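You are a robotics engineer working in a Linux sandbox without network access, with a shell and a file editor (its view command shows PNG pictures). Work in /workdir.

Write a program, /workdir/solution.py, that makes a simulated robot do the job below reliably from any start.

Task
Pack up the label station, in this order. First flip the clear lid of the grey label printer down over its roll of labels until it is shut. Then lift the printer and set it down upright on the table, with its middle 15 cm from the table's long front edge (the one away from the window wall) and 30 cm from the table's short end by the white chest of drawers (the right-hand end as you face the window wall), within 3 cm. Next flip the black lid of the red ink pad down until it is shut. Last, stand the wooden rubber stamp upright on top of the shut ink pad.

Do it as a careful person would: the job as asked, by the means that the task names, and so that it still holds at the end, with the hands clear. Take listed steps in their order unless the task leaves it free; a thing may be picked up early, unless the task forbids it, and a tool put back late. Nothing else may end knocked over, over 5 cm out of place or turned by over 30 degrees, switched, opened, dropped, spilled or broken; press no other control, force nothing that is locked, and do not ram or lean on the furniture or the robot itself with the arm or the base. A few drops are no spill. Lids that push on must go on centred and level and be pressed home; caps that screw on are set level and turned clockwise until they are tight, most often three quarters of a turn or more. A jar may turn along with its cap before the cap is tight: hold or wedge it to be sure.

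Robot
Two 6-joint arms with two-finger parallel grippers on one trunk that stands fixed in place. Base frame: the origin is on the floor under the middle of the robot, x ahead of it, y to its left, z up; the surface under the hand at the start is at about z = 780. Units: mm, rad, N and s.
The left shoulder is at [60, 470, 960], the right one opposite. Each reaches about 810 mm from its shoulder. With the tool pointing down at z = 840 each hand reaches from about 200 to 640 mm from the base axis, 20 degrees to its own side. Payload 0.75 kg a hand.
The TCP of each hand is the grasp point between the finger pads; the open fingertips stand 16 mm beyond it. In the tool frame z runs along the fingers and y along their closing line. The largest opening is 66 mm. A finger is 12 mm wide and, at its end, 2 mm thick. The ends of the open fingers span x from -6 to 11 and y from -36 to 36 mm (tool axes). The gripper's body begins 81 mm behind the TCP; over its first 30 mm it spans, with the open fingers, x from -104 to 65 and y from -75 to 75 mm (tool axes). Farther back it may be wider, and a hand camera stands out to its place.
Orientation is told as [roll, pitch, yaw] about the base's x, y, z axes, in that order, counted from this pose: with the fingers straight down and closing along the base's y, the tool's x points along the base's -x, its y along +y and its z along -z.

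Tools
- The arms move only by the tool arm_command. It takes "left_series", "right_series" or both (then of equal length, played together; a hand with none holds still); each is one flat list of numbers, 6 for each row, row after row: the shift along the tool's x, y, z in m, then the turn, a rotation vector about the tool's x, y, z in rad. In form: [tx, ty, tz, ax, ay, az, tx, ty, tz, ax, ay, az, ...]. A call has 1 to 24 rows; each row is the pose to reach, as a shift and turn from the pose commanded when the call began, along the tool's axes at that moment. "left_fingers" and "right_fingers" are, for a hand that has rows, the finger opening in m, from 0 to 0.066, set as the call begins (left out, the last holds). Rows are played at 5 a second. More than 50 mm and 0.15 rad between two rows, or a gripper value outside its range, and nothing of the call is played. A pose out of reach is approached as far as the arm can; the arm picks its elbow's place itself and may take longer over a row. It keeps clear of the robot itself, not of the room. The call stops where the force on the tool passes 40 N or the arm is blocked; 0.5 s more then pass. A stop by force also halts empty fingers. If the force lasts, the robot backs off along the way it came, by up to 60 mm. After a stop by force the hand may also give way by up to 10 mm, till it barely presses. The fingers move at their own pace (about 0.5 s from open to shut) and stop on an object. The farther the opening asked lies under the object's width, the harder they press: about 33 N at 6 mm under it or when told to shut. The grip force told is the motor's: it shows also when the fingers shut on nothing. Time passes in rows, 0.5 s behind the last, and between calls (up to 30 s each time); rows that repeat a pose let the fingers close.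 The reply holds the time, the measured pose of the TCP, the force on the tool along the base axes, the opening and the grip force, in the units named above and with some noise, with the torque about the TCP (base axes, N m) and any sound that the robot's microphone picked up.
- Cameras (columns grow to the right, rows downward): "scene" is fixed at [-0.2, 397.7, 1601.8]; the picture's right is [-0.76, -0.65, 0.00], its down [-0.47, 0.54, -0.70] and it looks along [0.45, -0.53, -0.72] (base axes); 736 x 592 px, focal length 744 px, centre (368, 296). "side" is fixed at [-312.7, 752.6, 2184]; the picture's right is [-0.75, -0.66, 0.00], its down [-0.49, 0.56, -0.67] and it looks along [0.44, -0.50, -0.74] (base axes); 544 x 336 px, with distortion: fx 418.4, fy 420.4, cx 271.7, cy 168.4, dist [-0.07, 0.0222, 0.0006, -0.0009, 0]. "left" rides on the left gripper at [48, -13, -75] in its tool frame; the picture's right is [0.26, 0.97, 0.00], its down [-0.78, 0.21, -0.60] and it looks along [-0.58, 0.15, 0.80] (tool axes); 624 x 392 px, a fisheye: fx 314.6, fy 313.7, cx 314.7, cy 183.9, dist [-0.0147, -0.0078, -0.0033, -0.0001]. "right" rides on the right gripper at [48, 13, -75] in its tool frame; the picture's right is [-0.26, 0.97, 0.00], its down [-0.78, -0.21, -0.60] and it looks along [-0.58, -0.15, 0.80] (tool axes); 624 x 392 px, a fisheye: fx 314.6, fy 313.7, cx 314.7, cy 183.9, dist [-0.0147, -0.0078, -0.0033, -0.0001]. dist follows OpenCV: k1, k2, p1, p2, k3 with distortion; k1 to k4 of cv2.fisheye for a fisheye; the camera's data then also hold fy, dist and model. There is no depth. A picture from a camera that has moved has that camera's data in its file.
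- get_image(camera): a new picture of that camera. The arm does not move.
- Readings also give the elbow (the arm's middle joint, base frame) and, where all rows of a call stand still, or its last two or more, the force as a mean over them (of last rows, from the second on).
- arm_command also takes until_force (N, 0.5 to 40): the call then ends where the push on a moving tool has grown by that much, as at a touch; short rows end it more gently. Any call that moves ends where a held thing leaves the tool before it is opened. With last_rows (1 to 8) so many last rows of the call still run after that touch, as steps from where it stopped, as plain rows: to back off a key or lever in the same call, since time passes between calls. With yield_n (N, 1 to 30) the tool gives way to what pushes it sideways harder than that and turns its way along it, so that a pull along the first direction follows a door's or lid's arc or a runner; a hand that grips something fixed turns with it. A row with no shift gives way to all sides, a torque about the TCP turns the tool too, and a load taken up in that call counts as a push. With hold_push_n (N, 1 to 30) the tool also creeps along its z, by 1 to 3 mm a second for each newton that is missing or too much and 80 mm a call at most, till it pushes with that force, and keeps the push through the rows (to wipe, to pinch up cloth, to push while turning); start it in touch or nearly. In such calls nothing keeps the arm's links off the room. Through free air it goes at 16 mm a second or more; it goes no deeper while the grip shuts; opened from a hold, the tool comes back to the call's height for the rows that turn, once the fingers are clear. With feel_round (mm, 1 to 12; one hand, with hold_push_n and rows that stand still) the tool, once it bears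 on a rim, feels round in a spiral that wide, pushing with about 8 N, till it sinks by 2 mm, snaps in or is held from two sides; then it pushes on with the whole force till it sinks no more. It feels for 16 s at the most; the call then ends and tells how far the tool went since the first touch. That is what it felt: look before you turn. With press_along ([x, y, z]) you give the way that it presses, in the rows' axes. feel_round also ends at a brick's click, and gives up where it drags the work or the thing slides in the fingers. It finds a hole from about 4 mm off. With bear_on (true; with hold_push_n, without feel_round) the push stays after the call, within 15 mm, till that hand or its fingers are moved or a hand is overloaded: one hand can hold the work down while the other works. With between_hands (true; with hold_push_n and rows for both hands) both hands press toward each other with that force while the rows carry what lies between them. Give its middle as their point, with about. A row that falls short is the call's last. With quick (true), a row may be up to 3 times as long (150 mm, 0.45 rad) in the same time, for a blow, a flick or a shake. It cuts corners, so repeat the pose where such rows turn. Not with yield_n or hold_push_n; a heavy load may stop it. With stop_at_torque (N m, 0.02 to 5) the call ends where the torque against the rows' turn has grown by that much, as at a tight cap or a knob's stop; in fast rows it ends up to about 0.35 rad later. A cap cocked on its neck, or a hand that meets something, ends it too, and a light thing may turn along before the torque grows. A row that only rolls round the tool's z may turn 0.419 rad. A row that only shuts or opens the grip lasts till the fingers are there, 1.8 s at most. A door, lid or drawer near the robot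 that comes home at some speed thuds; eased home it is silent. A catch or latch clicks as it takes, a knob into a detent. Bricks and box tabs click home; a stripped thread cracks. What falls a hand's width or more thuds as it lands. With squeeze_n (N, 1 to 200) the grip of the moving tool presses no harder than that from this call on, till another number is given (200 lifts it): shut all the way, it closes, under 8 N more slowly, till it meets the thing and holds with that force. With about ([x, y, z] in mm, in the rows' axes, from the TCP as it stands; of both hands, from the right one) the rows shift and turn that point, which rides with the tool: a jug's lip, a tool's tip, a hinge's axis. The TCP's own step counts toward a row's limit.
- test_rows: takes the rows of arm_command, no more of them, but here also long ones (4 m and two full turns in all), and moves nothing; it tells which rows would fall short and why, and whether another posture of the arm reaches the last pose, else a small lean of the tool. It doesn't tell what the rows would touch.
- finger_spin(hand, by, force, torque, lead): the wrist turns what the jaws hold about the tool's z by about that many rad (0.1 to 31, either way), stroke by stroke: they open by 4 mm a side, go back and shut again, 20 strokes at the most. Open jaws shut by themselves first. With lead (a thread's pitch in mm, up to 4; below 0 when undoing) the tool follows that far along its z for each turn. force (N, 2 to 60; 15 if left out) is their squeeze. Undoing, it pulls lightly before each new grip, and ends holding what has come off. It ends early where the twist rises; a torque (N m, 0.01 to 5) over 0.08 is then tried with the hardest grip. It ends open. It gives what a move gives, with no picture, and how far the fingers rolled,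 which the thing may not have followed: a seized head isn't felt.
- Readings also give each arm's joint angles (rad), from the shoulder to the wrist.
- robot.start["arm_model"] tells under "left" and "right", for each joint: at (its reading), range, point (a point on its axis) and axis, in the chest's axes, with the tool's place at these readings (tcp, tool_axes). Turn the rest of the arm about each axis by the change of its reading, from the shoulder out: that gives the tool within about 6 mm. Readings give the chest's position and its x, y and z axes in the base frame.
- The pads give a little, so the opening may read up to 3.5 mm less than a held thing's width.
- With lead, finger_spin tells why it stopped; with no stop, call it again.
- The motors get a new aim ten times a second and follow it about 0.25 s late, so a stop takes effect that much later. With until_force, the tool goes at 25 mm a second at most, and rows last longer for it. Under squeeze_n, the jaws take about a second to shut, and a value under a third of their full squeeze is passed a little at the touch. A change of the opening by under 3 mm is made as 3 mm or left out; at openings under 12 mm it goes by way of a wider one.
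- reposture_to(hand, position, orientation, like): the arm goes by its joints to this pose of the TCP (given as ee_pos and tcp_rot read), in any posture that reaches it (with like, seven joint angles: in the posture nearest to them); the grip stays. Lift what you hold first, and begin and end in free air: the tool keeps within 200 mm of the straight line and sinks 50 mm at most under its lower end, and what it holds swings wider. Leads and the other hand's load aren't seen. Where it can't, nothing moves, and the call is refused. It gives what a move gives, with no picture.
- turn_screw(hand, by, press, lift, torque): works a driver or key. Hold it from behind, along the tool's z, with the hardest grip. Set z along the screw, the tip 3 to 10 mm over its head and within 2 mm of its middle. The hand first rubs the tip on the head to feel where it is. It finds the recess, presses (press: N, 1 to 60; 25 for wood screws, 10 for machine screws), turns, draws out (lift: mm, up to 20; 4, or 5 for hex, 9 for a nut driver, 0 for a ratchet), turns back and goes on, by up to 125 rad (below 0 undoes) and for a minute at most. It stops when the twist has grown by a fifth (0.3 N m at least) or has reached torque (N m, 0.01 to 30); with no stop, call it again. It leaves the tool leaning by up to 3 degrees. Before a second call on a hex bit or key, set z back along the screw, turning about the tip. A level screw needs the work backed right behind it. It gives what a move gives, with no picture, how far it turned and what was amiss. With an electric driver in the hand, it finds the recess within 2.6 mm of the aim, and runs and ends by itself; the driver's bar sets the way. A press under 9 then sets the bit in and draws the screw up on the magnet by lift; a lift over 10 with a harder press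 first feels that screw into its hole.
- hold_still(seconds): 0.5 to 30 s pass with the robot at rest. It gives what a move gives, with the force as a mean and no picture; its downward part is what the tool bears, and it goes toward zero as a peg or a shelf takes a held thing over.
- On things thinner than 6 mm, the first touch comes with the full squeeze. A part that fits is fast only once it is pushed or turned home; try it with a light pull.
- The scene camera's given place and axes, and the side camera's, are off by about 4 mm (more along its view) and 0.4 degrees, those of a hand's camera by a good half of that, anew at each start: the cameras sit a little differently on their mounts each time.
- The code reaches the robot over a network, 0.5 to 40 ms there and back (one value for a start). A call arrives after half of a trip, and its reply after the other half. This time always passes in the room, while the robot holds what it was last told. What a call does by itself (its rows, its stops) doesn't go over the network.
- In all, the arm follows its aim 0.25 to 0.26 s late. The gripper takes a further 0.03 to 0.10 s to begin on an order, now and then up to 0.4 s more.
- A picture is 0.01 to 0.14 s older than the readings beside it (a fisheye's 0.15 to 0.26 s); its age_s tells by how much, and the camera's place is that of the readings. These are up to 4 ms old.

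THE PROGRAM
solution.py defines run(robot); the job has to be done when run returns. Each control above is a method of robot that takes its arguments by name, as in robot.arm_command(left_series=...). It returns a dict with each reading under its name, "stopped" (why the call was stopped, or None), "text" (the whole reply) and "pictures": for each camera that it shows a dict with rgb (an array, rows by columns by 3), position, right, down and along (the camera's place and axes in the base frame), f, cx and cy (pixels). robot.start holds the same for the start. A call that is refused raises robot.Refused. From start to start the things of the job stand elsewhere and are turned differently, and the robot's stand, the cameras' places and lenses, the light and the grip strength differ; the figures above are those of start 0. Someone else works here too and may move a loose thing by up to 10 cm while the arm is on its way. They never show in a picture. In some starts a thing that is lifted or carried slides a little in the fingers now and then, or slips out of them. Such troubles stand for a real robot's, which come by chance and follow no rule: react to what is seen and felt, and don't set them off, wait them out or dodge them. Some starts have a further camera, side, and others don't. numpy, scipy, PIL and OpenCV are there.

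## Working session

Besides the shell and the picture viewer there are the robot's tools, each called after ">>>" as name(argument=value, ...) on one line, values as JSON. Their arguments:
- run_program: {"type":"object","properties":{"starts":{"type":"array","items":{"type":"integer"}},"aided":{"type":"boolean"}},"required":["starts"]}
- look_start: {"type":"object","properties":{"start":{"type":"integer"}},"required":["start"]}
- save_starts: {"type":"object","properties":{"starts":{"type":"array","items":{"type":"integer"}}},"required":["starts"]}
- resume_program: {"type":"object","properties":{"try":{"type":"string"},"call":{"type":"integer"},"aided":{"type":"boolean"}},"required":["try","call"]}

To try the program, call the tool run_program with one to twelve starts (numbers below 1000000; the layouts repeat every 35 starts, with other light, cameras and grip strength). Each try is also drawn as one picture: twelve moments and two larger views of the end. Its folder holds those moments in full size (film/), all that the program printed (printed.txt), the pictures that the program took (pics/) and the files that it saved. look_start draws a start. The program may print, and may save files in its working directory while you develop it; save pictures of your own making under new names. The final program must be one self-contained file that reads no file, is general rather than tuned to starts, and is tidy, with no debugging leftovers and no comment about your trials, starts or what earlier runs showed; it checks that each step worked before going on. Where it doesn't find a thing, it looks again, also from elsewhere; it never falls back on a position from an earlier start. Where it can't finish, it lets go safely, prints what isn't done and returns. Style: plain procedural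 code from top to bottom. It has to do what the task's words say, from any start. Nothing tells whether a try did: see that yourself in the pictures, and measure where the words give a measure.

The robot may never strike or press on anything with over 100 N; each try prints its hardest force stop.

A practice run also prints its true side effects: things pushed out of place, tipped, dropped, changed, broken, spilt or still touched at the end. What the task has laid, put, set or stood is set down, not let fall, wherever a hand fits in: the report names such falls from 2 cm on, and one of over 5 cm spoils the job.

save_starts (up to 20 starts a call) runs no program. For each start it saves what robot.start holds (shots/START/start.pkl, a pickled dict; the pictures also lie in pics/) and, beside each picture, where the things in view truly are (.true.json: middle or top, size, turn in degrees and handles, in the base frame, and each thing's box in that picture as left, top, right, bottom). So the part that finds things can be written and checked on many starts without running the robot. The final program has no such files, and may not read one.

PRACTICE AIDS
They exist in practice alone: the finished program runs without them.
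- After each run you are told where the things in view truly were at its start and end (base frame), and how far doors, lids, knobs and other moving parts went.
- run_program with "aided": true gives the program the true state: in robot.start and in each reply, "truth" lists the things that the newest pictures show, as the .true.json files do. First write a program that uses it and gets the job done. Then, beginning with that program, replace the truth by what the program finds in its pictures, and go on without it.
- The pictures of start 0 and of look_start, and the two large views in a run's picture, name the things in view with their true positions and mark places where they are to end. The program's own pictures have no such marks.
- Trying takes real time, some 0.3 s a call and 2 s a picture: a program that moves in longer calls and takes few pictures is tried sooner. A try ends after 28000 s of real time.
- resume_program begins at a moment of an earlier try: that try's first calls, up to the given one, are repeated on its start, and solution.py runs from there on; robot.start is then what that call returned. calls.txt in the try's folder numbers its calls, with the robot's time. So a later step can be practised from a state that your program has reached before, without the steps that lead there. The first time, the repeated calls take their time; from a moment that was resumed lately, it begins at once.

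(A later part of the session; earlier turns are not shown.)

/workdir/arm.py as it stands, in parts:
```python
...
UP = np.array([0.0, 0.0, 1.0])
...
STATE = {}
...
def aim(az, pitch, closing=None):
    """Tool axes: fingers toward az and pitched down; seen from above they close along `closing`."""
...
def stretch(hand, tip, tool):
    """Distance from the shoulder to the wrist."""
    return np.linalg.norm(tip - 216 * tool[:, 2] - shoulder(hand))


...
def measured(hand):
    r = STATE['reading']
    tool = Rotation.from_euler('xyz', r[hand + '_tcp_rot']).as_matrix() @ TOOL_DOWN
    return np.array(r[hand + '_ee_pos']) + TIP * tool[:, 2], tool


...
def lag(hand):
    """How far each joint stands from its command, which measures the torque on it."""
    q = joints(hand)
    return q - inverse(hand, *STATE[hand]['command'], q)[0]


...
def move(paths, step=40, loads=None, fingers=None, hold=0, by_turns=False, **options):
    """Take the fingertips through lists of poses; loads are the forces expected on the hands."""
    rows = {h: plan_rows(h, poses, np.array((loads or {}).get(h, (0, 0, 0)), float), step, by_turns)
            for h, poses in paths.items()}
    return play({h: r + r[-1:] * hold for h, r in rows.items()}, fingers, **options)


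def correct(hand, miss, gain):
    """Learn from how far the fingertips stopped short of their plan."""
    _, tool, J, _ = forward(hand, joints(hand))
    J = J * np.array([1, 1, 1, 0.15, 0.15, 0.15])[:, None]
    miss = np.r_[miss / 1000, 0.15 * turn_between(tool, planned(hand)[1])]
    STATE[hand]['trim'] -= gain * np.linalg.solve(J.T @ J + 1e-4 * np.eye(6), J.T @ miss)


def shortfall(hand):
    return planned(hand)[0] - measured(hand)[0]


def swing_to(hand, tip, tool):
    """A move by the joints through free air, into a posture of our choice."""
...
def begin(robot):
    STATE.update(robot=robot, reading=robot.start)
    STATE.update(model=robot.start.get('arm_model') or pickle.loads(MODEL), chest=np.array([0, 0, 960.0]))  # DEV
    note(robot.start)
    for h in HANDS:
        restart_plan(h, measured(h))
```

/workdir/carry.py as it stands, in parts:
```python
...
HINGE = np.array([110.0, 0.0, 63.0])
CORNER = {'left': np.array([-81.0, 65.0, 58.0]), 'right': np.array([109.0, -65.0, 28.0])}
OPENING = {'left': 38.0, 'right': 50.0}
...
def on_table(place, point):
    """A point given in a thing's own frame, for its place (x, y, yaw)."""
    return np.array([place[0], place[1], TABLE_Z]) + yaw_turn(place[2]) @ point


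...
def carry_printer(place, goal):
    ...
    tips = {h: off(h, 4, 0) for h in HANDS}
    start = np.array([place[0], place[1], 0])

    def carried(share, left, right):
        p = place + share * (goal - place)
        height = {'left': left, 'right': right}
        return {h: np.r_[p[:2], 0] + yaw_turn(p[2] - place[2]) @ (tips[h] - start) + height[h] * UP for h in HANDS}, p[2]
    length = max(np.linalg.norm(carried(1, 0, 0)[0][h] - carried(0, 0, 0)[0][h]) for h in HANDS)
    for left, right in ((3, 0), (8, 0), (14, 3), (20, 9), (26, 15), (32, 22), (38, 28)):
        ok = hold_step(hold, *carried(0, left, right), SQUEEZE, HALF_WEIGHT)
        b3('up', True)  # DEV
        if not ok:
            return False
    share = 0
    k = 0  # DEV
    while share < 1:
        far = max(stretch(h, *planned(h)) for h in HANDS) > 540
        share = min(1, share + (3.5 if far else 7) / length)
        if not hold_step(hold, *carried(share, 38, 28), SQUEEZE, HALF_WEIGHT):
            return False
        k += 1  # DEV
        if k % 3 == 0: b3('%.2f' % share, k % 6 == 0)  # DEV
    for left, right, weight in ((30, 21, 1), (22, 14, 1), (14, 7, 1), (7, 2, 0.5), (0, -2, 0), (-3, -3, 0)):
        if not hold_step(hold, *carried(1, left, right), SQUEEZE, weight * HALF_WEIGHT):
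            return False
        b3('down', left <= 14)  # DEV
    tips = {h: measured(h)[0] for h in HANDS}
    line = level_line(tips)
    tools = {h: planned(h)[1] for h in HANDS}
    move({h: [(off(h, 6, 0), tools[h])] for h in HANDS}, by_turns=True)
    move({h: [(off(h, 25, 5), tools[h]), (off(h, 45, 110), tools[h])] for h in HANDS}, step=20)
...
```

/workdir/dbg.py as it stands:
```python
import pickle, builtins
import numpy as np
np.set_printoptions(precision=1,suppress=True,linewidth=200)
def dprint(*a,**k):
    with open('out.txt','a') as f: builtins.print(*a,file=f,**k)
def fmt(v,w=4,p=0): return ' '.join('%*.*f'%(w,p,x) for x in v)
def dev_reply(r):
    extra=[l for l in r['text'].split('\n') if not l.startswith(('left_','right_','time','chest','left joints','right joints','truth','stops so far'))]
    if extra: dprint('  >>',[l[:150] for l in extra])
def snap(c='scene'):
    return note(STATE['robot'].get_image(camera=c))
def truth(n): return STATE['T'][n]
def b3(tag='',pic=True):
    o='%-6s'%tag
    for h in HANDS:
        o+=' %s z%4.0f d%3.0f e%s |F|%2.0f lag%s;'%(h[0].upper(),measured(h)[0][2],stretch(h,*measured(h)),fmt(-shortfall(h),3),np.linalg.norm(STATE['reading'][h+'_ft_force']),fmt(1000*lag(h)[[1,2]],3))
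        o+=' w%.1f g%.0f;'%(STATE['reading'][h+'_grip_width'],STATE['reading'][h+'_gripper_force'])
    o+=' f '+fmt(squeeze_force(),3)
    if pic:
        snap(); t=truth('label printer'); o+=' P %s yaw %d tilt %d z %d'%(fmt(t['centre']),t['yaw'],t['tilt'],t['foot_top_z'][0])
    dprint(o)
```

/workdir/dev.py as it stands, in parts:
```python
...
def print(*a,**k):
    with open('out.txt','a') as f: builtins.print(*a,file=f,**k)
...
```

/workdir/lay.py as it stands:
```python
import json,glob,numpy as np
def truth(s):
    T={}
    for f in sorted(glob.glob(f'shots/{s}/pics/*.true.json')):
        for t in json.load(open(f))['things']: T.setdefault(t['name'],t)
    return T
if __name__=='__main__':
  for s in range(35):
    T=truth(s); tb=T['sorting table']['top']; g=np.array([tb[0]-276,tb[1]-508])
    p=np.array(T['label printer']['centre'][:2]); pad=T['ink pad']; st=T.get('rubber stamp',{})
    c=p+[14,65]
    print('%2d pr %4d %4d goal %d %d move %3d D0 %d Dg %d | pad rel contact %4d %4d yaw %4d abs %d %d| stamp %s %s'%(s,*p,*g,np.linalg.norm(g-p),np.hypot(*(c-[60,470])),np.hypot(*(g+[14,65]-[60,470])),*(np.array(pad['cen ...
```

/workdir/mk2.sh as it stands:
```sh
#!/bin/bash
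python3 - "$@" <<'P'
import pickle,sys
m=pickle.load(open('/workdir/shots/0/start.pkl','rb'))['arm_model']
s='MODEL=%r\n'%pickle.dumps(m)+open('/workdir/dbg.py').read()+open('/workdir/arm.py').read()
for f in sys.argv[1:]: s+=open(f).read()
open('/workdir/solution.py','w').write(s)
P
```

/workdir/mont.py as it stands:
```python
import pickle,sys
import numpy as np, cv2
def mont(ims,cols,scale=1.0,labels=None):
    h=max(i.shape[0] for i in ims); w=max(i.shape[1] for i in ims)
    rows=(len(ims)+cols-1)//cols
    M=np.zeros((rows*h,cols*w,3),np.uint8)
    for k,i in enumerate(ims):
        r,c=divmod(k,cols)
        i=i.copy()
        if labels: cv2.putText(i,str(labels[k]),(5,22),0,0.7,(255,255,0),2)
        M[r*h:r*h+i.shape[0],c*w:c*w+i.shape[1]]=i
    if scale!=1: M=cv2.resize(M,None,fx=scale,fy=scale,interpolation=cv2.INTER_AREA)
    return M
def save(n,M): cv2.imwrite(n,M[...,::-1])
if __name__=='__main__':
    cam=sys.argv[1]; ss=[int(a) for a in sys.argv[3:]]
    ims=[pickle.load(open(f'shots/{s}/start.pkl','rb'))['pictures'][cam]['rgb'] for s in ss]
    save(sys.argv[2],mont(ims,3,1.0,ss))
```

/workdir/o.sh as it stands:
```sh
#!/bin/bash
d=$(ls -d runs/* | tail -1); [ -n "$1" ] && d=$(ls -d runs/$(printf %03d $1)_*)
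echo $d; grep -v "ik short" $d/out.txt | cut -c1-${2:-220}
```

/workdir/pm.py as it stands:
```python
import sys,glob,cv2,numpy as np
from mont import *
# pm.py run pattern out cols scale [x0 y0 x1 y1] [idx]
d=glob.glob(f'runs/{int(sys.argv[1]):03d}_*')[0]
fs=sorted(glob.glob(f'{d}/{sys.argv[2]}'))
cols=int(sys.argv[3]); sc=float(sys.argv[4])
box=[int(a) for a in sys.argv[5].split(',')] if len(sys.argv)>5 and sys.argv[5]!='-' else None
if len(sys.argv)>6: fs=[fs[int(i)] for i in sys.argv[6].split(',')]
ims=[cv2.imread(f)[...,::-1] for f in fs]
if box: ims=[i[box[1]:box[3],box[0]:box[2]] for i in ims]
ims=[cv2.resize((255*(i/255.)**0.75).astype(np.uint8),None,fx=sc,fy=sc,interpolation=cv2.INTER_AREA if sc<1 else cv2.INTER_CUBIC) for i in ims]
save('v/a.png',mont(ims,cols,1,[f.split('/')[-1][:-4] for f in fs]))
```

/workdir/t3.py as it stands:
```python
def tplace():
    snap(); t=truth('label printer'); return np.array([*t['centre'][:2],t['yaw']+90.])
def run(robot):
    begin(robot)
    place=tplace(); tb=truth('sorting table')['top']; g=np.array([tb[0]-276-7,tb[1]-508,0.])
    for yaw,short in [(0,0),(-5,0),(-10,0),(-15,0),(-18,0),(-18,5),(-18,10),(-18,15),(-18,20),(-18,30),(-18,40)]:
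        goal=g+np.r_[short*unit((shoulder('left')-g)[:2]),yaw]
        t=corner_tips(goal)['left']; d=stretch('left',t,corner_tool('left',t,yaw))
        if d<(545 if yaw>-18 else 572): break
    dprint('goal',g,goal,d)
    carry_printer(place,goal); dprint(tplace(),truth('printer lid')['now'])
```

```bash
cd /workdir; ./o.sh "" 250
```

```text
runs/026_start12
goal [ 423. -251.    0.] [ 423. -251.   -5.] 544.0550537691026
free   L z 837 d487 e -0   1  -1 |F|19 lag  4  19; w38.1 g0; R z 804 d514 e  0  -1  -4 |F|24 lag 54  -9; w49.9 g0; f   0  -1 P  405 -125  820 yaw -90 tilt 0 z 780
sq     L z 836 d491 e -0   4  -2 |F|13 lag  1  16; w38.1 g0; R z 803 d510 e  1  -2  -5 |F|11 lag 53   1; w50.6 g1; f   2  -3
sq     L z 840 d492 e  3   3   2 |F|15 lag  3  12; w38.1 g0; R z 805 d509 e  1  -1  -3 |F|13 lag 53   1; w50.8 g2; f   3  -4
sq     L z 842 d493 e  2  -0   4 |F|19 lag  5  11; w38.7 g4; R z 806 d510 e -0  -0  -2 |F|12 lag 51  -5; w51.7 g3; f   5  -7
sq     L z 842 d494 e  1  -2   4 |F|21 lag  7  13; w38.9 g5; R z 806 d509 e -2  -0  -2 |F|17 lag 53  -8; w52.8 g6; f   9  -9 P  402 -129  820 yaw -88 tilt 0 z 780
sq     L z 842 d495 e  1  -4   4 |F|23 lag  4  13; w39.2 g5; R z 806 d507 e -2  -1  -2 |F|24 lag 52  -5; w53.2 g7; f  10 -10 P  401 -130  820 yaw -88 tilt 0 z 780
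up     L z 846 d497 e  0  -5   5 |F|17 lag 66  18; w38.9 g5; R z 812 d507 e -2  -1   4 |F|27 lag 57   0; w52.8 g6; f  10  -9 P  401 -130  821 yaw -88 tilt 2 z 780
up     L z 846 d497 e  0  -5   0 |F|16 lag 72  16; w39.2 g5; R z 812 d507 e -1  -0   4 |F|32 lag 52   1; w52.8 g5; f  11  -9 P  401 -130  821 yaw -88 tilt 2 z 780
up     L z 848 d497 e  1  -2  -4 |F|18 lag 77  17; w38.9 g4; R z 813 d506 e -2   1   2 |F|23 lag 51   6; w52.8 g6; f  11  -8 P  401 -128  822 yaw -88 tilt 2 z 780
up     L z 859 d498 e  1  -3   1 |F|13 lag 71  17; w38.9 g4; R z 816 d506 e -4   2  -1 |F|19 lag 56   8; w52.6 g5; f  10  -7 P  400 -127  828 yaw -88 tilt 5 z 779
up     L z 866 d498 e  1  -3   2 |F|14 lag 67  22; w38.7 g4; R z 822 d506 e -5   3  -1 |F|26 lag 57   9; w52.6 g6; f  10  -7 P  399 -126  832 yaw -89 tilt 7 z 778
up     L z 870 d500 e  2  -2   0 |F|19 lag 67  21; w38.7 g5; R z 828 d506 e -4   3  -2 |F|24 lag 59  10; w52.6 g6; f  10  -7 P  400 -125  834 yaw -89 tilt 9 z 778
up     L z 878 d500 e  3  -2   2 |F|13 lag 62  25; w38.7 g4; R z 832 d506 e -5   3  -4 |F|25 lag 66   5; w52.8 g6; f  11  -6 P  399 -124  838 yaw -90 tilt 11 z 778
  >> ['stopped in row 4 (right hand): the force on the tool passed its limit at 40 N (the readings are from after the stop); the commanded pose is now the me']
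[ 404. -137.   -1.] -0.0
```

```bash
cd /workdir; python3 - <<'P'
from lay import *
T=truth(12)
for k,v in T.items(): print(k,v)
P
python3 pm.py 26 'pics/*scene.png' 2 2.5 300,220,560,440 -8,-5,-3,-2
```

```text
printer lid {'name': 'printer lid', 'centre': [553.0, -125.0, 890.0], 'handles': [[576.0, -125.0, 946.0]], 'moves': 'turns', 'axis': [0.0, 1.0, 0.0], 'pivot': [515.0, -125.0, 843.0], 'now': 105.0, 'shut_open': [0.0, 105.0], 'box': [42, 116, 96, 229]}
label printer {'name': 'label printer', 'centre': [405.0, -125.0, 820.0], 'size': [130.0, 218.0, 79.0], 'yaw': -90.0, 'tilt': 0, 'foot_top_z': [780.0, 859.0], 'box': [2, -77, 178, 139]}
sorting table {'name': 'sorting table', 'top': [706.0, 257.0, 780.0], 'size': [1585.0, 832.0], 'yaw': -90.0}
ink pad lid {'name': 'ink pad lid', 'centre': [345.0, 214.0, 822.0], 'handles': [[343.0, 216.0, 863.0]], 'moves': 'turns', 'axis': [-0.46, -0.89, 0.0], 'pivot': [356.0, 209.0, 788.0], 'now': 100.3, 'shut_open': [0.0, 178.0], 'box': [335, 30, 425, 121]}
rubber stamp {'name': 'rubber stamp', 'centre': [515.0, 308.0, 819.0], 'size': [62.0, 32.0, 78.0], 'yaw': -153.0, 'tilt': 0, 'foot_top_z': [780.0, 858.0], 'handles': [[515.0, 308.0, 841.0]], 'box': [371, 173, 401, 229]}
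ink pad {'name': 'ink pad', 'centre': [389.0, 192.0, 787.0], 'size': [110.0, 71.0, 13.0], 'yaw': 63.0, 'tilt': 0, 'foot_top_z': [780.0, 793.0], 'box': [287, 35, 394, 135]}
printer power switch {'name': 'printer power switch', 'centre': [356.0, -85.0, 859.0], 'moves': 'turns', 'axis': [0.0, 1.0, 0.0], 'pivot': [357.0, -85.0, 857.0], 'now': -12.0, 'shut_open': [-12.0, 12.0], 'box': [83, 1, 108, 37]}
print key {'name': 'print key', 'centre': [357.0, -165.0, 858.0], 'moves': 'slides', 'axis': [0.0, 0.0, -1.0], 'now': -0.0, 'shut_open': [0.0, 3.0], 'box': [35, 0, 60, 31]}
printer lid latch {'name': 'printer lid latch', 'centre': [392.0, -170.0, 864.0], 'handles': [[385.0, -170.0, 875.0]], 'moves': 'slides', 'axis': [-1.0, 0.0, 0.0], 'now': -0.0, 'shut_open': [0.0, 6.0], 'box': [19, 27, 56, 70]}
label roll {'name': 'label roll', 'centre': [449.0, -125.0, 828.0], 'size': [72.0, 72.0, 64.0], 'yaw': 0.0, 'tilt': 90, 'foot_top_z': [786.0, 869.0], 'box': [42, 41, 111, 124]}
mailing bag {'name': 'mailing bag', 'centre': [665.0, 241.0, 793.0], 'size': [154.0, 216.0, 26.0], 'yaw': -164.0, 'tilt': 0, 'foot_top_z': [780.0, 806.0], 'box': [240, 210, 373, 270]}
```

View /workdir/v/a.png

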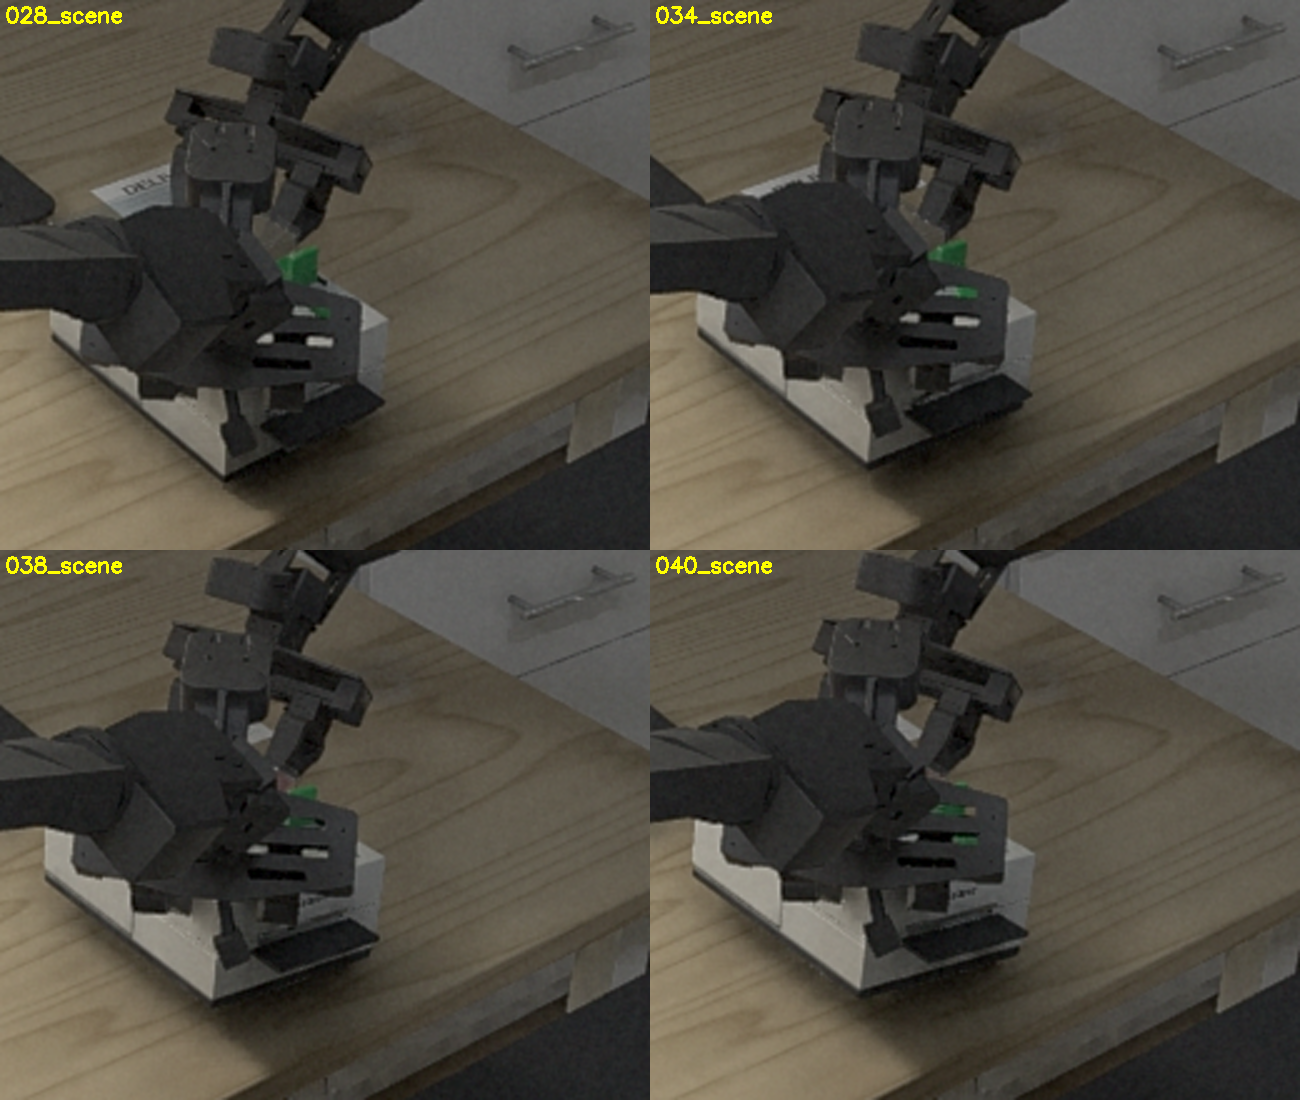

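```bash
cd /workdir; python3 - <<'P'
s=open('dbg.py').read()
s=s.replace("""        snap(); t=truth('label printer'); o+=' P %s yaw %d tilt %d z %d'%(fmt(t['centre']),t['yaw'],t['tilt'],t['foot_top_z'][0])
""","""        o+=pose_text()
""")
s+='''
def pose_text():
    T={t['name']:t for t in snap().get('truth',[])}
    t=truth('label printer'); c=np.array(t['centre'])
    y=[T[n]['axis'] for n in ('printer lid','printer power switch') if n in T]
    x=-np.array(T['printer lid latch']['axis']) if 'printer lid latch' in T else None
    o=' P %s yaw %d tilt %d'%(fmt(c),t['yaw']+90,t['tilt'])
    if y and x is not None:
        y=np.array(y[0]); R=np.c_[x,y,np.cross(x,y)]
        o+=' FL,FR,RL,RR '+fmt([(c+R@[a,b,-40])[2]-780 for a,b in((-81,65),(-81,-65),(109,65),(109,-65))],3)
    return o
'''
open('dbg.py','w').write(s)
s=open('carry.py').read()
s=s.replace("for left, right in ((3, 0), (8, 0), (14, 3), (20, 9), (26, 15), (32, 22), (38, 28)):","for left, right in ((3, 0), (8, 4), (14, 10), (20, 17), (26, 24), (32, 31), (38, 38)):")
s=s.replace("carried(share, 38, 28)","carried(share, 38, 38)")
s=s.replace("((30, 21, 1), (22, 14, 1), (14, 7, 1), (7, 2, 0.5), (0, -2, 0), (-3, -3, 0))","((30, 30, 1), (22, 22, 1), (14, 14, 1), (7, 7, 0.5), (0, 0, 0), (-3, -3, 0))")
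s=s.replace("if k % 3 == 0: b3('%.2f' % share, k % 6 == 0)","if k % 3 == 0: b3('%.2f' % share)")
s=s.replace("[109.0, -65.0, 28.0]","[109.0, -65.0, 42.0]").replace("[-81.0, 65.0, 58.0]","[-81.0, 65.0, 54.0]")
open('carry.py','w').write(s)
P
./mk2.sh carry.py t3.py
```

```text
(no output)
```

>>> resume_program(try="016_start12", call=6, aided=true)

```text
start 12: the program ran to its end; ended at 35 s after 27 calls; force stops 0; side effects: printer lid is still touched; picture: runs/027_start12/film.png
truly, at the start (base frame, mm): printer lid middle [553.0, -125.0, 890.0], turned to 105.0 degrees (shut 0.0, open 105.0); label printer middle [405.0, -125.0, 820.0], turned -90.0 degrees; sorting table top [706.0, 257.0, 780.0], turned -90.0 degrees; ink pad lid middle [345.0, 214.0, 822.0], turned to 100.3 degrees (shut 0.0, open 178.0); rubber stamp middle [515.0, 308.0, 819.0], turned -153.0 degrees; ink pad middle [389.0, 192.0, 787.0], turned 63.0 degrees; printer power switch middle [356.0, -85.0, 859.0], turned to -12.0 degrees (shut -12.0, open 12.0); print key middle [357.0, -165.0, 858.0], slid to -0.0 (shut 0.0, open 3.0); printer lid latch middle [392.0, -170.0, 864.0], slid to -0.0 (shut 0.0, open 6.0); label roll middle [449.0, -125.0, 828.0], turned 0.0 degrees; mailing bag middle [665.0, 241.0, 793.0], turned -164.0 degrees
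truly, at the end (base frame, mm): printer lid middle [455.0, -125.0, 868.0], turned to 0.1 degrees (shut 0.0, open 105.0); label printer middle [400.0, -126.0, 820.0], turned -89.0 degrees; sorting table top [706.0, 257.0, 780.0], turned -90.0 degrees; ink pad lid middle [345.0, 214.0, 822.0], turned to 100.3 degrees (shut 0.0, open 178.0); rubber stamp middle [515.0, 308.0, 819.0], turned -153.0 degrees; ink pad middle [389.0, 192.0, 787.0], turned 63.0 degrees; printer power switch middle [351.0, -87.0, 859.0], turned to -12.0 degrees (shut -12.0, open 12.0); label roll middle [444.0, -127.0, 828.0], turned 1.0 degrees; print key middle [353.0, -167.0, 858.0], slid to -0.0 (shut 0.0, open 3.0); printer lid latch middle [389.0, -171.0, 864.0], slid to -0.0 (shut 0.0, open 6.0); delivery card middle [630.0, -260.0, 780.0], turned -90.0 degrees; parcel scale tare button middle [655.0, -101.0, 809.0], slid to -0.0 (shut 0.0, open 2.0); parcel scale middle [770.0, -20.0, 794.0], turned -90.0 degrees
truly, parts that move: printer lid turns from 0 (shut) to 105 (open) degrees: 105 at the start, -0 to 105 on the way, 0.1 at the end; ink pad lid turns from 0 (shut) to 178 (open) degrees: 100.3 at the start, 100.3 to 100.3 on the way, 100.3 at the end; printer power switch turns from -12 (shut) to 12 (open) degrees: -12 at the start, -12 to -12 on the way, -12 at the end; print key slides from 0 (shut) to 3 (open) mm: -0 at the start, -0 to -0 on the way, -0 at the end; printer lid latch slides from 0 (shut) to 6 (open) mm: -0 at the start, -0 to -0 on the way, -0 at the end; parcel scale tare button slides from 0 (shut) to 2 (open) mm: -0 at the start, -0 to -0 on the way, -0 at the end
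```

```bash
cd /workdir; ./o.sh "" 250
```

```text
runs/027_start12
goal [ 423. -251.    0.] [ 423. -251.   -5.] 544.4956176959952
free   L z 834 d487 e -1   1  -0 |F|19 lag  2  20; w38.1 g0; R z 818 d513 e  0  -2  -4 |F|22 lag 54  -8; w49.9 g0; f   1  -0 P  405 -125  820 yaw 0 tilt 0 FL,FR,RL,RR   0   0   0   0
sq     L z 832 d491 e -1   4  -2 |F|15 lag  2  15; w38.1 g0; R z 818 d509 e  1  -2  -4 |F|13 lag 52   6; w50.4 g1; f   2  -3
sq     L z 835 d492 e  2   3   1 |F|13 lag  6  12; w38.1 g0; R z 819 d509 e  1  -1  -3 |F|10 lag 52   3; w50.8 g2; f   3  -4
sq     L z 836 d493 e  3   1   2 |F|31 lag  9  12; w38.7 g4; R z 820 d509 e -1  -1  -2 |F|16 lag 50  -2; w51.3 g3; f   5  -7
sq     L z 836 d493 e  2  -1   2 |F|24 lag 11  15; w38.7 g5; R z 820 d509 e -1  -0  -2 |F|32 lag 52  -6; w52.1 g5; f   9  -9 P  402 -128  820 yaw 2 tilt 0 FL,FR,RL,RR  -0  -0  -0  -0
sq     L z 837 d494 e  0  -3   3 |F|27 lag  9  15; w38.7 g5; R z 820 d507 e -2  -1  -2 |F|33 lag 52  -3; w52.6 g6; f  10 -10 P  401 -129  820 yaw 2 tilt 0 FL,FR,RL,RR  -0  -0  -0  -0
up     L z 841 d496 e -1  -6   4 |F|22 lag 70  23; w38.9 g5; R z 824 d507 e -2  -1   2 |F|23 lag 59   3; w53.0 g7; f  10  -9 P  401 -131  821 yaw 3 tilt 2 FL,FR,RL,RR   3  -1   3  -1
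up     L z 841 d496 e -0  -5  -1 |F|14 lag 77  18; w39.2 g5; R z 827 d507 e -3  -0   1 |F|22 lag 60   4; w53.2 g6; f  11  -8 P  400 -130  821 yaw 3 tilt 2 FL,FR,RL,RR   3  -1   3  -1
up     L z 842 d497 e -1  -3  -6 |F|18 lag 87  19; w39.2 g5; R z 833 d507 e -3   1   1 |F|25 lag 58   6; w52.8 g6; f  11  -7 P  400 -128  822 yaw 3 tilt 2 FL,FR,RL,RR   4  -2   6   0
up     L z 841 d497 e -1   0 -13 |F|21 lag101  18; w38.9 g5; R z 842 d507 e -3   3   3 |F|22 lag 56   8; w52.6 g5; f  10  -6 P  400 -126  821 yaw 3 tilt 1 FL,FR,RL,RR   1  -1   3   1
up     L z 842 d498 e -1   2 -18 |F|31 lag120  18; w38.5 g4; R z 848 d508 e -3   5   2 |F|20 lag 55   8; w52.1 g5; f  11  -5 P  401 -125  822 yaw 2 tilt 1 FL,FR,RL,RR   2   1   4   2
  >> ['stopped in row 4 (left hand): the arm was blocked; the commanded pose is now the measured one']
up     L z 842 d498 e  0   0  -0 |F| 8 lag -1   1; w38.5 g0; R z 850 d509 e  1  -0  -0 |F| 6 lag -1   0; w50.6 g1; f   0   0 P  400 -126  820 yaw 1 tilt 0 FL,FR,RL,RR  -0  -0  -0  -0
[ 400. -126.    1.] 0.1
```

```bash
cd /workdir; cat > t4.py <<'P'
def tplace():
    snap(); t=truth('label printer'); return np.array([*t['centre'][:2],t['yaw']+90.])
def run(robot):
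    begin(robot)
    p=tplace()
    for az,pitch,pt in ((90,35,[-5,-75,125]),(45,50,[-45,-35,125]),(0,65,[-35,0,135])):
        swing_to('right',on_table(p,pt)+60*UP,aim(az,pitch))
        move({'right':[(on_table(p,pt),aim(az,pitch))]},fingers={'right':66},hold=3)
        snap('right')
P
./mk2.sh carry.py t4.py
```

```text
(no output)
```

>>> resume_program(try="016_start12", call=6, aided=true)

```text
start 12: the program ran to its end; ended at 24 s after 10 calls; force stops 0; side effects: none; picture: runs/028_start12/film.png
truly, at the start (base frame, mm): printer lid middle [553.0, -125.0, 890.0], turned to 105.0 degrees (shut 0.0, open 105.0); label printer middle [405.0, -125.0, 820.0], turned -90.0 degrees; sorting table top [706.0, 257.0, 780.0], turned -90.0 degrees; ink pad lid middle [345.0, 214.0, 822.0], turned to 100.3 degrees (shut 0.0, open 178.0); rubber stamp middle [515.0, 308.0, 819.0], turned -153.0 degrees; ink pad middle [389.0, 192.0, 787.0], turned 63.0 degrees; printer power switch middle [356.0, -85.0, 859.0], turned to -12.0 degrees (shut -12.0, open 12.0); print key middle [357.0, -165.0, 858.0], slid to -0.0 (shut 0.0, open 3.0); printer lid latch middle [392.0, -170.0, 864.0], slid to -0.0 (shut 0.0, open 6.0); label roll middle [449.0, -125.0, 828.0], turned 0.0 degrees; mailing bag middle [665.0, 241.0, 793.0], turned -164.0 degrees
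truly, at the end (base frame, mm): printer lid middle [460.0, -125.0, 868.0], turned to -0.0 degrees (shut 0.0, open 105.0); label printer middle [405.0, -125.0, 820.0], turned -90.0 degrees; sorting table top [706.0, 257.0, 780.0], turned -90.0 degrees; ink pad lid middle [345.0, 214.0, 822.0], turned to 100.3 degrees (shut 0.0, open 178.0); rubber stamp middle [515.0, 308.0, 819.0], turned -153.0 degrees; ink pad middle [389.0, 192.0, 787.0], turned 63.0 degrees; printer power switch middle [356.0, -85.0, 859.0], turned to -12.0 degrees (shut -12.0, open 12.0); print key middle [357.0, -165.0, 858.0], slid to -0.0 (shut 0.0, open 3.0); printer lid latch middle [392.0, -170.0, 864.0], slid to -0.0 (shut 0.0, open 6.0); label roll middle [449.0, -126.0, 828.0], turned 0.0 degrees; parcel scale tare button middle [655.0, -101.0, 809.0], slid to -0.0 (shut 0.0, open 2.0); delivery card middle [630.0, -260.0, 780.0], turned -90.0 degrees; mailing bag middle [665.0, 241.0, 793.0], turned -164.0 degrees; parcel scale middle [770.0, -20.0, 794.0], turned -90.0 degrees
truly, parts that move: printer lid turns from 0 (shut) to 105 (open) degrees: 105 at the start, -0 to 105 on the way, -0 at the end; ink pad lid turns from 0 (shut) to 178 (open) degrees: 100.3 at the start, 100.3 to 100.3 on the way, 100.3 at the end; printer power switch turns from -12 (shut) to 12 (open) degrees: -12 at the start, -12 to -12 on the way, -12 at the end; print key slides from 0 (shut) to 3 (open) mm: -0 at the start, -0 to -0 on the way, -0 at the end; printer lid latch slides from 0 (shut) to 6 (open) mm: -0 at the start, -0 to -0 on the way, -0 at the end; parcel scale tare button slides from 0 (shut) to 2 (open) mm: -0 at the start, -0 to -0 on the way, -0 at the end
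```

```bash
cd /workdir; ./o.sh "" 250; python3 pm.py 28 'pics/*right.png' 2 2 130,30,500,330 -3,-2,-1
```

```text
runs/028_start12grep: runs/028_start12/out.txt: No such file or directory
```

View /workdir/v/a.png

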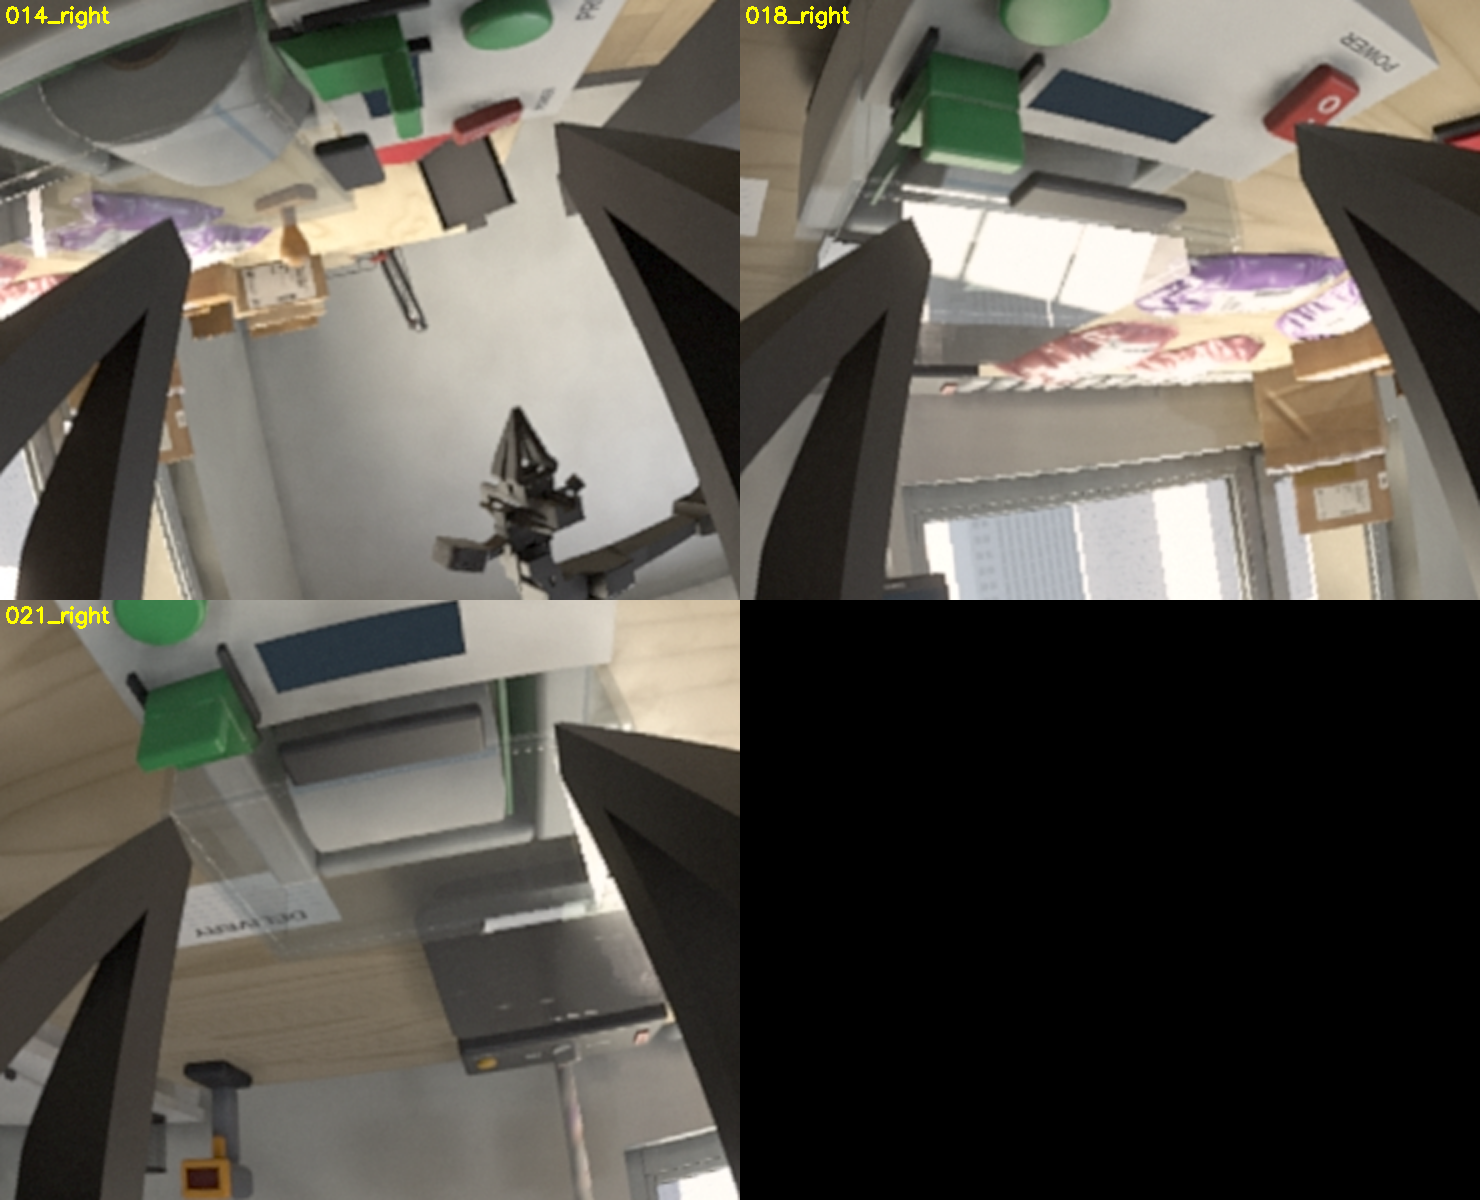

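```bash
cd /workdir; cat > t4.py <<'P'
def tplace():
    snap(); t=truth('label printer'); return np.array([*t['centre'][:2],t['yaw']+90.])
def r1(tag,pic=True):
    h='right'
    dprint('%-6s tip %s d%3.0f e%s F%s lag%s w%.1f g%.0f'%(tag,fmt(measured(h)[0]),stretch(h,*measured(h)),fmt(-shortfall(h),3),fmt(STATE['reading'][h+'_ft_force'],3),fmt(1000*lag(h),3),STATE['reading'][h+'_grip_width'],STATE['reading'][h+'_gripper_force']),pose_text() if pic else '')
def run(robot):
    begin(robot)
    p=tplace(); R=aim(p[2],80); H='right'
    at=lambda x,y,z: on_table(p,[x,y,z])
    swing_to(H,at(-20,0,190),R)
    move({H:[(at(-20,0,115),R)]},fingers={H:66},hold=2); r1('above',0); snap(H)
    correct(H,shortfall(H),1)
    move({H:[(at(-16,0,100),R),(at(-14,0,84),R)]},step=8,hold=1); r1('down',0); snap(H)
    move({H:[(at(-5,0,84),R)]},step=3,hold=1); r1('in'); snap(H)
    move({H:[(at(-5,0,84),R)]},fingers={H:0},hold=4); r1('shut'); snap(H)
    for z in (88,94,100,106,112,118):
        if move({H:[(at(-5,0,z),R)]},step=3,loads={H:(0,0,-8.5)}): break
        r1('up%d'%z)
    snap(H)
    tb=truth('sorting table')['top']; g=np.array([tb[0]-276-7,tb[1]-508,0.])
    for s in (0.25,0.5,0.75,1):
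        if move({H:[(on_table(p+s*(g-p),[-5,0,118]),R)]},step=8,loads={H:(0,0,-8.5)}): break
        r1('go')
    p=g
    for z,w in ((106,1),(96,1),(90,0.5),(84,0)):
        move({H:[(at(-5,0,z),R)]},step=3,loads={H:(0,0,-8.5*w)}); r1('down')
    move({H:[(at(-5,0,84),R)]},fingers={H:62},hold=3); r1('open')
    move({H:[(at(-12,0,100),R),(at(-20,0,180),R)]},step=15); r1('off')
P
./mk2.sh carry.py t4.py
```

```text
(no output)
```

>>> resume_program(try="016_start12", call=6, aided=true)

```text
start 12: the program ran to its end; ended at 42 s after 45 calls; force stops 0; side effects: none; picture: runs/029_start12/film.png
truly, at the start (base frame, mm): printer lid middle [553.0, -125.0, 890.0], turned to 105.0 degrees (shut 0.0, open 105.0); label printer middle [405.0, -125.0, 820.0], turned -90.0 degrees; sorting table top [706.0, 257.0, 780.0], turned -90.0 degrees; ink pad lid middle [345.0, 214.0, 822.0], turned to 100.3 degrees (shut 0.0, open 178.0); rubber stamp middle [515.0, 308.0, 819.0], turned -153.0 degrees; ink pad middle [389.0, 192.0, 787.0], turned 63.0 degrees; printer power switch middle [356.0, -85.0, 859.0], turned to -12.0 degrees (shut -12.0, open 12.0); print key middle [357.0, -165.0, 858.0], slid to -0.0 (shut 0.0, open 3.0); printer lid latch middle [392.0, -170.0, 864.0], slid to -0.0 (shut 0.0, open 6.0); label roll middle [449.0, -125.0, 828.0], turned 0.0 degrees; mailing bag middle [665.0, 241.0, 793.0], turned -164.0 degrees
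truly, at the end (base frame, mm): printer lid middle [478.0, -250.0, 868.0], turned to -0.0 degrees (shut 0.0, open 105.0); label printer middle [423.0, -252.0, 820.0], turned -88.0 degrees; sorting table top [706.0, 257.0, 780.0], turned -90.0 degrees; ink pad lid middle [345.0, 214.0, 822.0], turned to 100.3 degrees (shut 0.0, open 178.0); rubber stamp middle [515.0, 308.0, 819.0], turned -153.0 degrees; ink pad middle [389.0, 192.0, 787.0], turned 63.0 degrees; printer lid latch middle [412.0, -297.0, 864.0], slid to -0.0 (shut 0.0, open 6.0); printer power switch middle [374.0, -213.0, 859.0], turned to -12.0 degrees (shut -12.0, open 12.0); print key middle [377.0, -293.0, 858.0], slid to -0.0 (shut 0.0, open 3.0); label roll middle [484.0, -251.0, 828.0], turned -178.0 degrees; delivery card middle [630.0, -260.0, 780.0], turned -90.0 degrees; parcel scale tare button middle [655.0, -101.0, 809.0], slid to -0.0 (shut 0.0, open 2.0); mailing bag middle [665.0, 241.0, 793.0], turned -164.0 degrees
truly, parts that move: printer lid turns from 0 (shut) to 105 (open) degrees: 105 at the start, -0 to 105 on the way, -0 at the end; ink pad lid turns from 0 (shut) to 178 (open) degrees: 100.3 at the start, 100.3 to 100.3 on the way, 100.3 at the end; printer power switch turns from -12 (shut) to 12 (open) degrees: -12 at the start, -12 to -12 on the way, -12 at the end; print key slides from 0 (shut) to 3 (open) mm: -0 at the start, -0 to -0 on the way, -0 at the end; printer lid latch slides from 0 (shut) to 6 (open) mm: -0 at the start, -0 to -0 on the way, -0 at the end; parcel scale tare button slides from 0 (shut) to 2 (open) mm: -0 at the start, -0 to -0 on the way, -0 at the end
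```

```bash
cd /workdir; ./o.sh "" 250; python3 pm.py 29 'pics/*right.png' 3 1.3 130,30,500,330 -5,-4,-3,-2,-1
```

```text
runs/029_start12
above  tip  386 -125  894 d474 e  1   0  -1 F  4   3   6 lag -1   9  -8   2   7  -4 w66.0 g0 
down   tip  388 -124  881 d469 e -3   1  17 F -4   2  29 lag  8 -24 -12   0  34   5 w66.0 g0 
in     tip  396 -119  872 d473 e -4   6   8 F-12  -8   7 lag 14  -9   8   3  -1   6 w65.3 g0  P  405 -125  820 yaw 0 tilt 0 FL,FR,RL,RR   0   0   0   0
shut   tip  398 -123  870 d474 e -2   2   6 F-10  -9   7 lag  3  -3   6   3   4   2 w49.5 g23  P  406 -124  820 yaw 0 tilt 0 FL,FR,RL,RR   0   0   0   0
up88   tip  399 -123  872 d474 e -1   2   4 F  1   3 -16 lag  3  65  17   7   3   3 w49.5 g22  P  406 -124  821 yaw 0 tilt 1 FL,FR,RL,RR   2   2  -0  -0
up94   tip  399 -123  873 d475 e -1   2  -1 F  0   1 -22 lag  3  73  25   6  -8   4 w49.5 g22  P  406 -125  821 yaw 0 tilt 1 FL,FR,RL,RR   2   2  -0  -0
up100  tip  398 -125  877 d475 e -2   0  -3 F  2   2 -21 lag  3  70  32   4 -11   7 w49.5 g22  P  403 -127  825 yaw 0 tilt 3 FL,FR,RL,RR   8  10  -1   0
up106  tip  398 -126  884 d477 e -2  -1  -2 F  1   2 -22 lag  3  71  32   3  -7   8 w49.7 g22  P  399 -128  831 yaw 0 tilt 6 FL,FR,RL,RR  19  22  -2   1
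up112  tip  398 -125  888 d480 e -2   0  -4 F  0   1 -22 lag  3  77  25   2  -5   7 w49.7 g22  P  397 -128  836 yaw 0 tilt 9 FL,FR,RL,RR  28  31  -2   0
up118  tip  398 -125  894 d482 e -2   0  -4 F  1   2 -21 lag  3  77  26   3  -7   6 w49.7 g22  P  397 -127  842 yaw 0 tilt 10 FL,FR,RL,RR  35  38   3   6
go     tip  404 -155  895 d463 e -1   1  -3 F 16  19 -13 lag  3  74  11   1  -1   7 w49.5 g22  P  400 -158  842 yaw 1 tilt 12 FL,FR,RL,RR  38  40   0   2
go     tip  408 -187  896 d447 e -1   1  -2 F 18  16 -13 lag  2  74   3   9   7   1 w49.5 g22  P  404 -189  843 yaw 1 tilt 12 FL,FR,RL,RR  40  41   0   2
go     tip  413 -219  897 d430 e -1   1  -1 F 18  14 -13 lag  0  68   6   8   5   1 w49.5 g22  P  408 -221  844 yaw 1 tilt 12 FL,FR,RL,RR  41  42   1   3
go     tip  418 -250  897 d417 e  0   1  -1 F 18  12 -13 lag  0  66   2   5   9  -4 w49.5 g22  P  413 -253  844 yaw 1 tilt 12 FL,FR,RL,RR  41  42   1   3
down   tip  418 -250  891 d412 e -0   1   5 F  2   4  -2 lag -2  21   7  13   9 -15 w49.5 g22  P  414 -252  838 yaw 1 tilt 11 FL,FR,RL,RR  33  33  -1  -1
down   tip  418 -250  884 d409 e -0   1   8 F -2   0   2 lag  0  12   4  13  11  -8 w49.5 g22  P  418 -251  831 yaw 1 tilt 7 FL,FR,RL,RR  21  21  -2  -2
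down   tip  417 -251  873 d407 e -1   0   3 F  1   1   6 lag  1  11   1   8   9  -4 w49.5 g22  P  423 -252  820 yaw 2 tilt 0 FL,FR,RL,RR  -0  -0  -0  -0
down   tip  417 -251  872 d406 e -1   0   8 F -2   0  17 lag  3 -12  -7   0  16  -2 w49.5 g22  P  423 -252  820 yaw 2 tilt 0 FL,FR,RL,RR  -0  -0  -0  -0
open   tip  417 -250  872 d405 e -1   1   8 F -1  -1  -2 lag  3 -12  -7   0  18   0 w61.6 g0  P  423 -252  820 yaw 2 tilt 0 FL,FR,RL,RR  -0  -0  -0  -0
off    tip  402 -252  958 d431 e -1  -1  -2 F  0  -1  -9 lag -3  37  14   2  -3   3 w61.6 g0  P  423 -252  820 yaw 2 tilt 0 FL,FR,RL,RR  -0  -0  -0  -0
```

View /workdir/v/a.png

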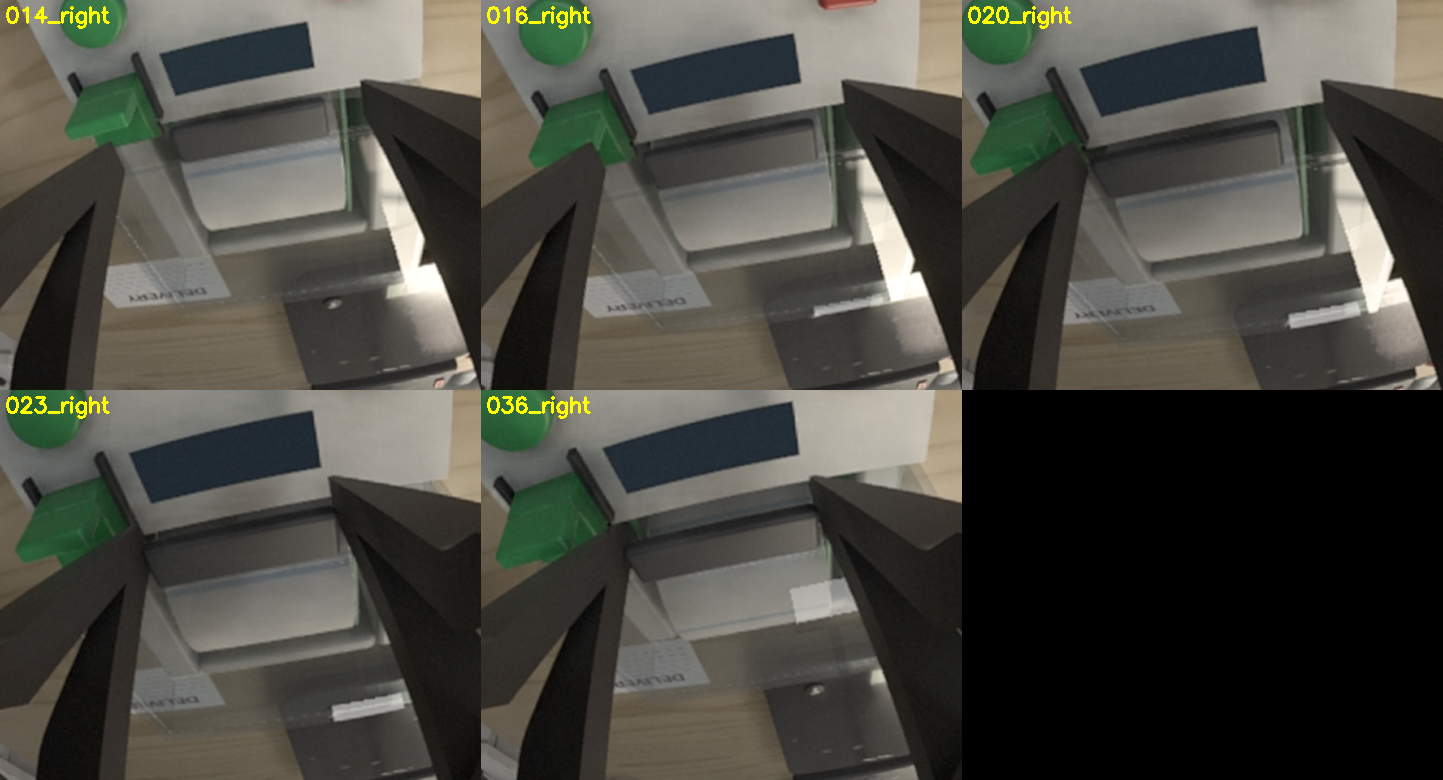

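```bash
cd /workdir; cat > t5.py <<'P'
def tplace():
    snap(); t=truth('label printer'); return np.array([*t['centre'][:2],t['yaw']+90.])
def r1(tag,pic=True):
    h='right'
    dprint('%-6s tip %s d%3.0f e%s F%s lag%s w%.1f g%.0f'%(tag,fmt(measured(h)[0]),stretch(h,*measured(h)),fmt(-shortfall(h),3),fmt(STATE['reading'][h+'_ft_force'],3),fmt(1000*lag(h),3),STATE['reading'][h+'_grip_width'],STATE['reading'][h+'_gripper_force']),pose_text() if pic else '')
def shut(place):
    at = lambda *offset: on_table(place, HINGE + offset)
    sweep, press = aim(68 + place[2], 42), aim(50 + place[2], 55)
    swing_to('right', at(40, -150, 170), sweep)
    arc = [at(88 * -np.cos(a) + 40 * np.sin(a), -35, 88 * np.sin(a) + 40 * np.cos(a) + 5)
           for a in np.radians([100, 85, 70, 55, 40, 25, 10])]
    move({'right': [(at(90, -100, 80), sweep), (at(90, -35, 80), sweep)]}, fingers={'right': 0})
    move({'right': [(p, sweep) for p in arc] + [(at(-88, -15, 52), press)]}, step=15)
    r1('swept',0); snap(); dprint(truth('printer lid')['now'],STATE['heard'])
    for z,f in ((42,0),(38,0),(36,3),(36,6),(36,9),(36,12),(36,15)):
        move({'right': [(at(-88, -15, z), press)]}, step=6, loads={'right': (0, 0, f)})
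        r1('pr%d'%f,0); snap(); dprint(truth('printer lid')['now'],STATE['heard'])
        if 'click' in STATE['heard']: break
    move({'right': [(at(-88, -15, 70), press), (at(-120, -15, 110), press)]})
def run(robot):
    begin(robot)
    swing_to('left',np.array([330,330,1040.]),aim(-30,80))
    shut(tplace())
    p=tplace(); R=aim(p[2],55); H='right'
    at=lambda x,y,z: on_table(p,[x,y,z])
    swing_to(H,at(-20,0,170),R)
    move({H:[(at(-10,3,115),R)]},fingers={H:66},hold=2); r1('above',0); snap(H)
    correct(H,shortfall(H),1)
    move({H:[(at(-7,3,100),R),(at(-4,3,88),R)]},step=5,hold=1); r1('down',0); snap(H)
    move({H:[(at(-3,0,88),R)]},fingers={H:0},hold=4); r1('shut'); snap(H)
    for z in (94,100,106,112,118,124,130):
        if move({H:[(at(-3,0,z),R)]},step=3,loads={H:(0,0,-8.5)}): break
        r1('up%d'%z)
    snap(H)
    for z,w in ((106,1),(96,1),(90,0.5),(88,0)):
        move({H:[(at(-3,0,z),R)]},step=3,loads={H:(0,0,-8.5*w)})
    move({H:[(at(-3,0,88),R)]},fingers={H:62},hold=3); r1('open')
    move({H:[(at(-12,0,110),R),(at(-20,0,180),R)]},step=15); r1('off')
P
./mk2.sh carry.py t5.py
```

```text
(no output)
```

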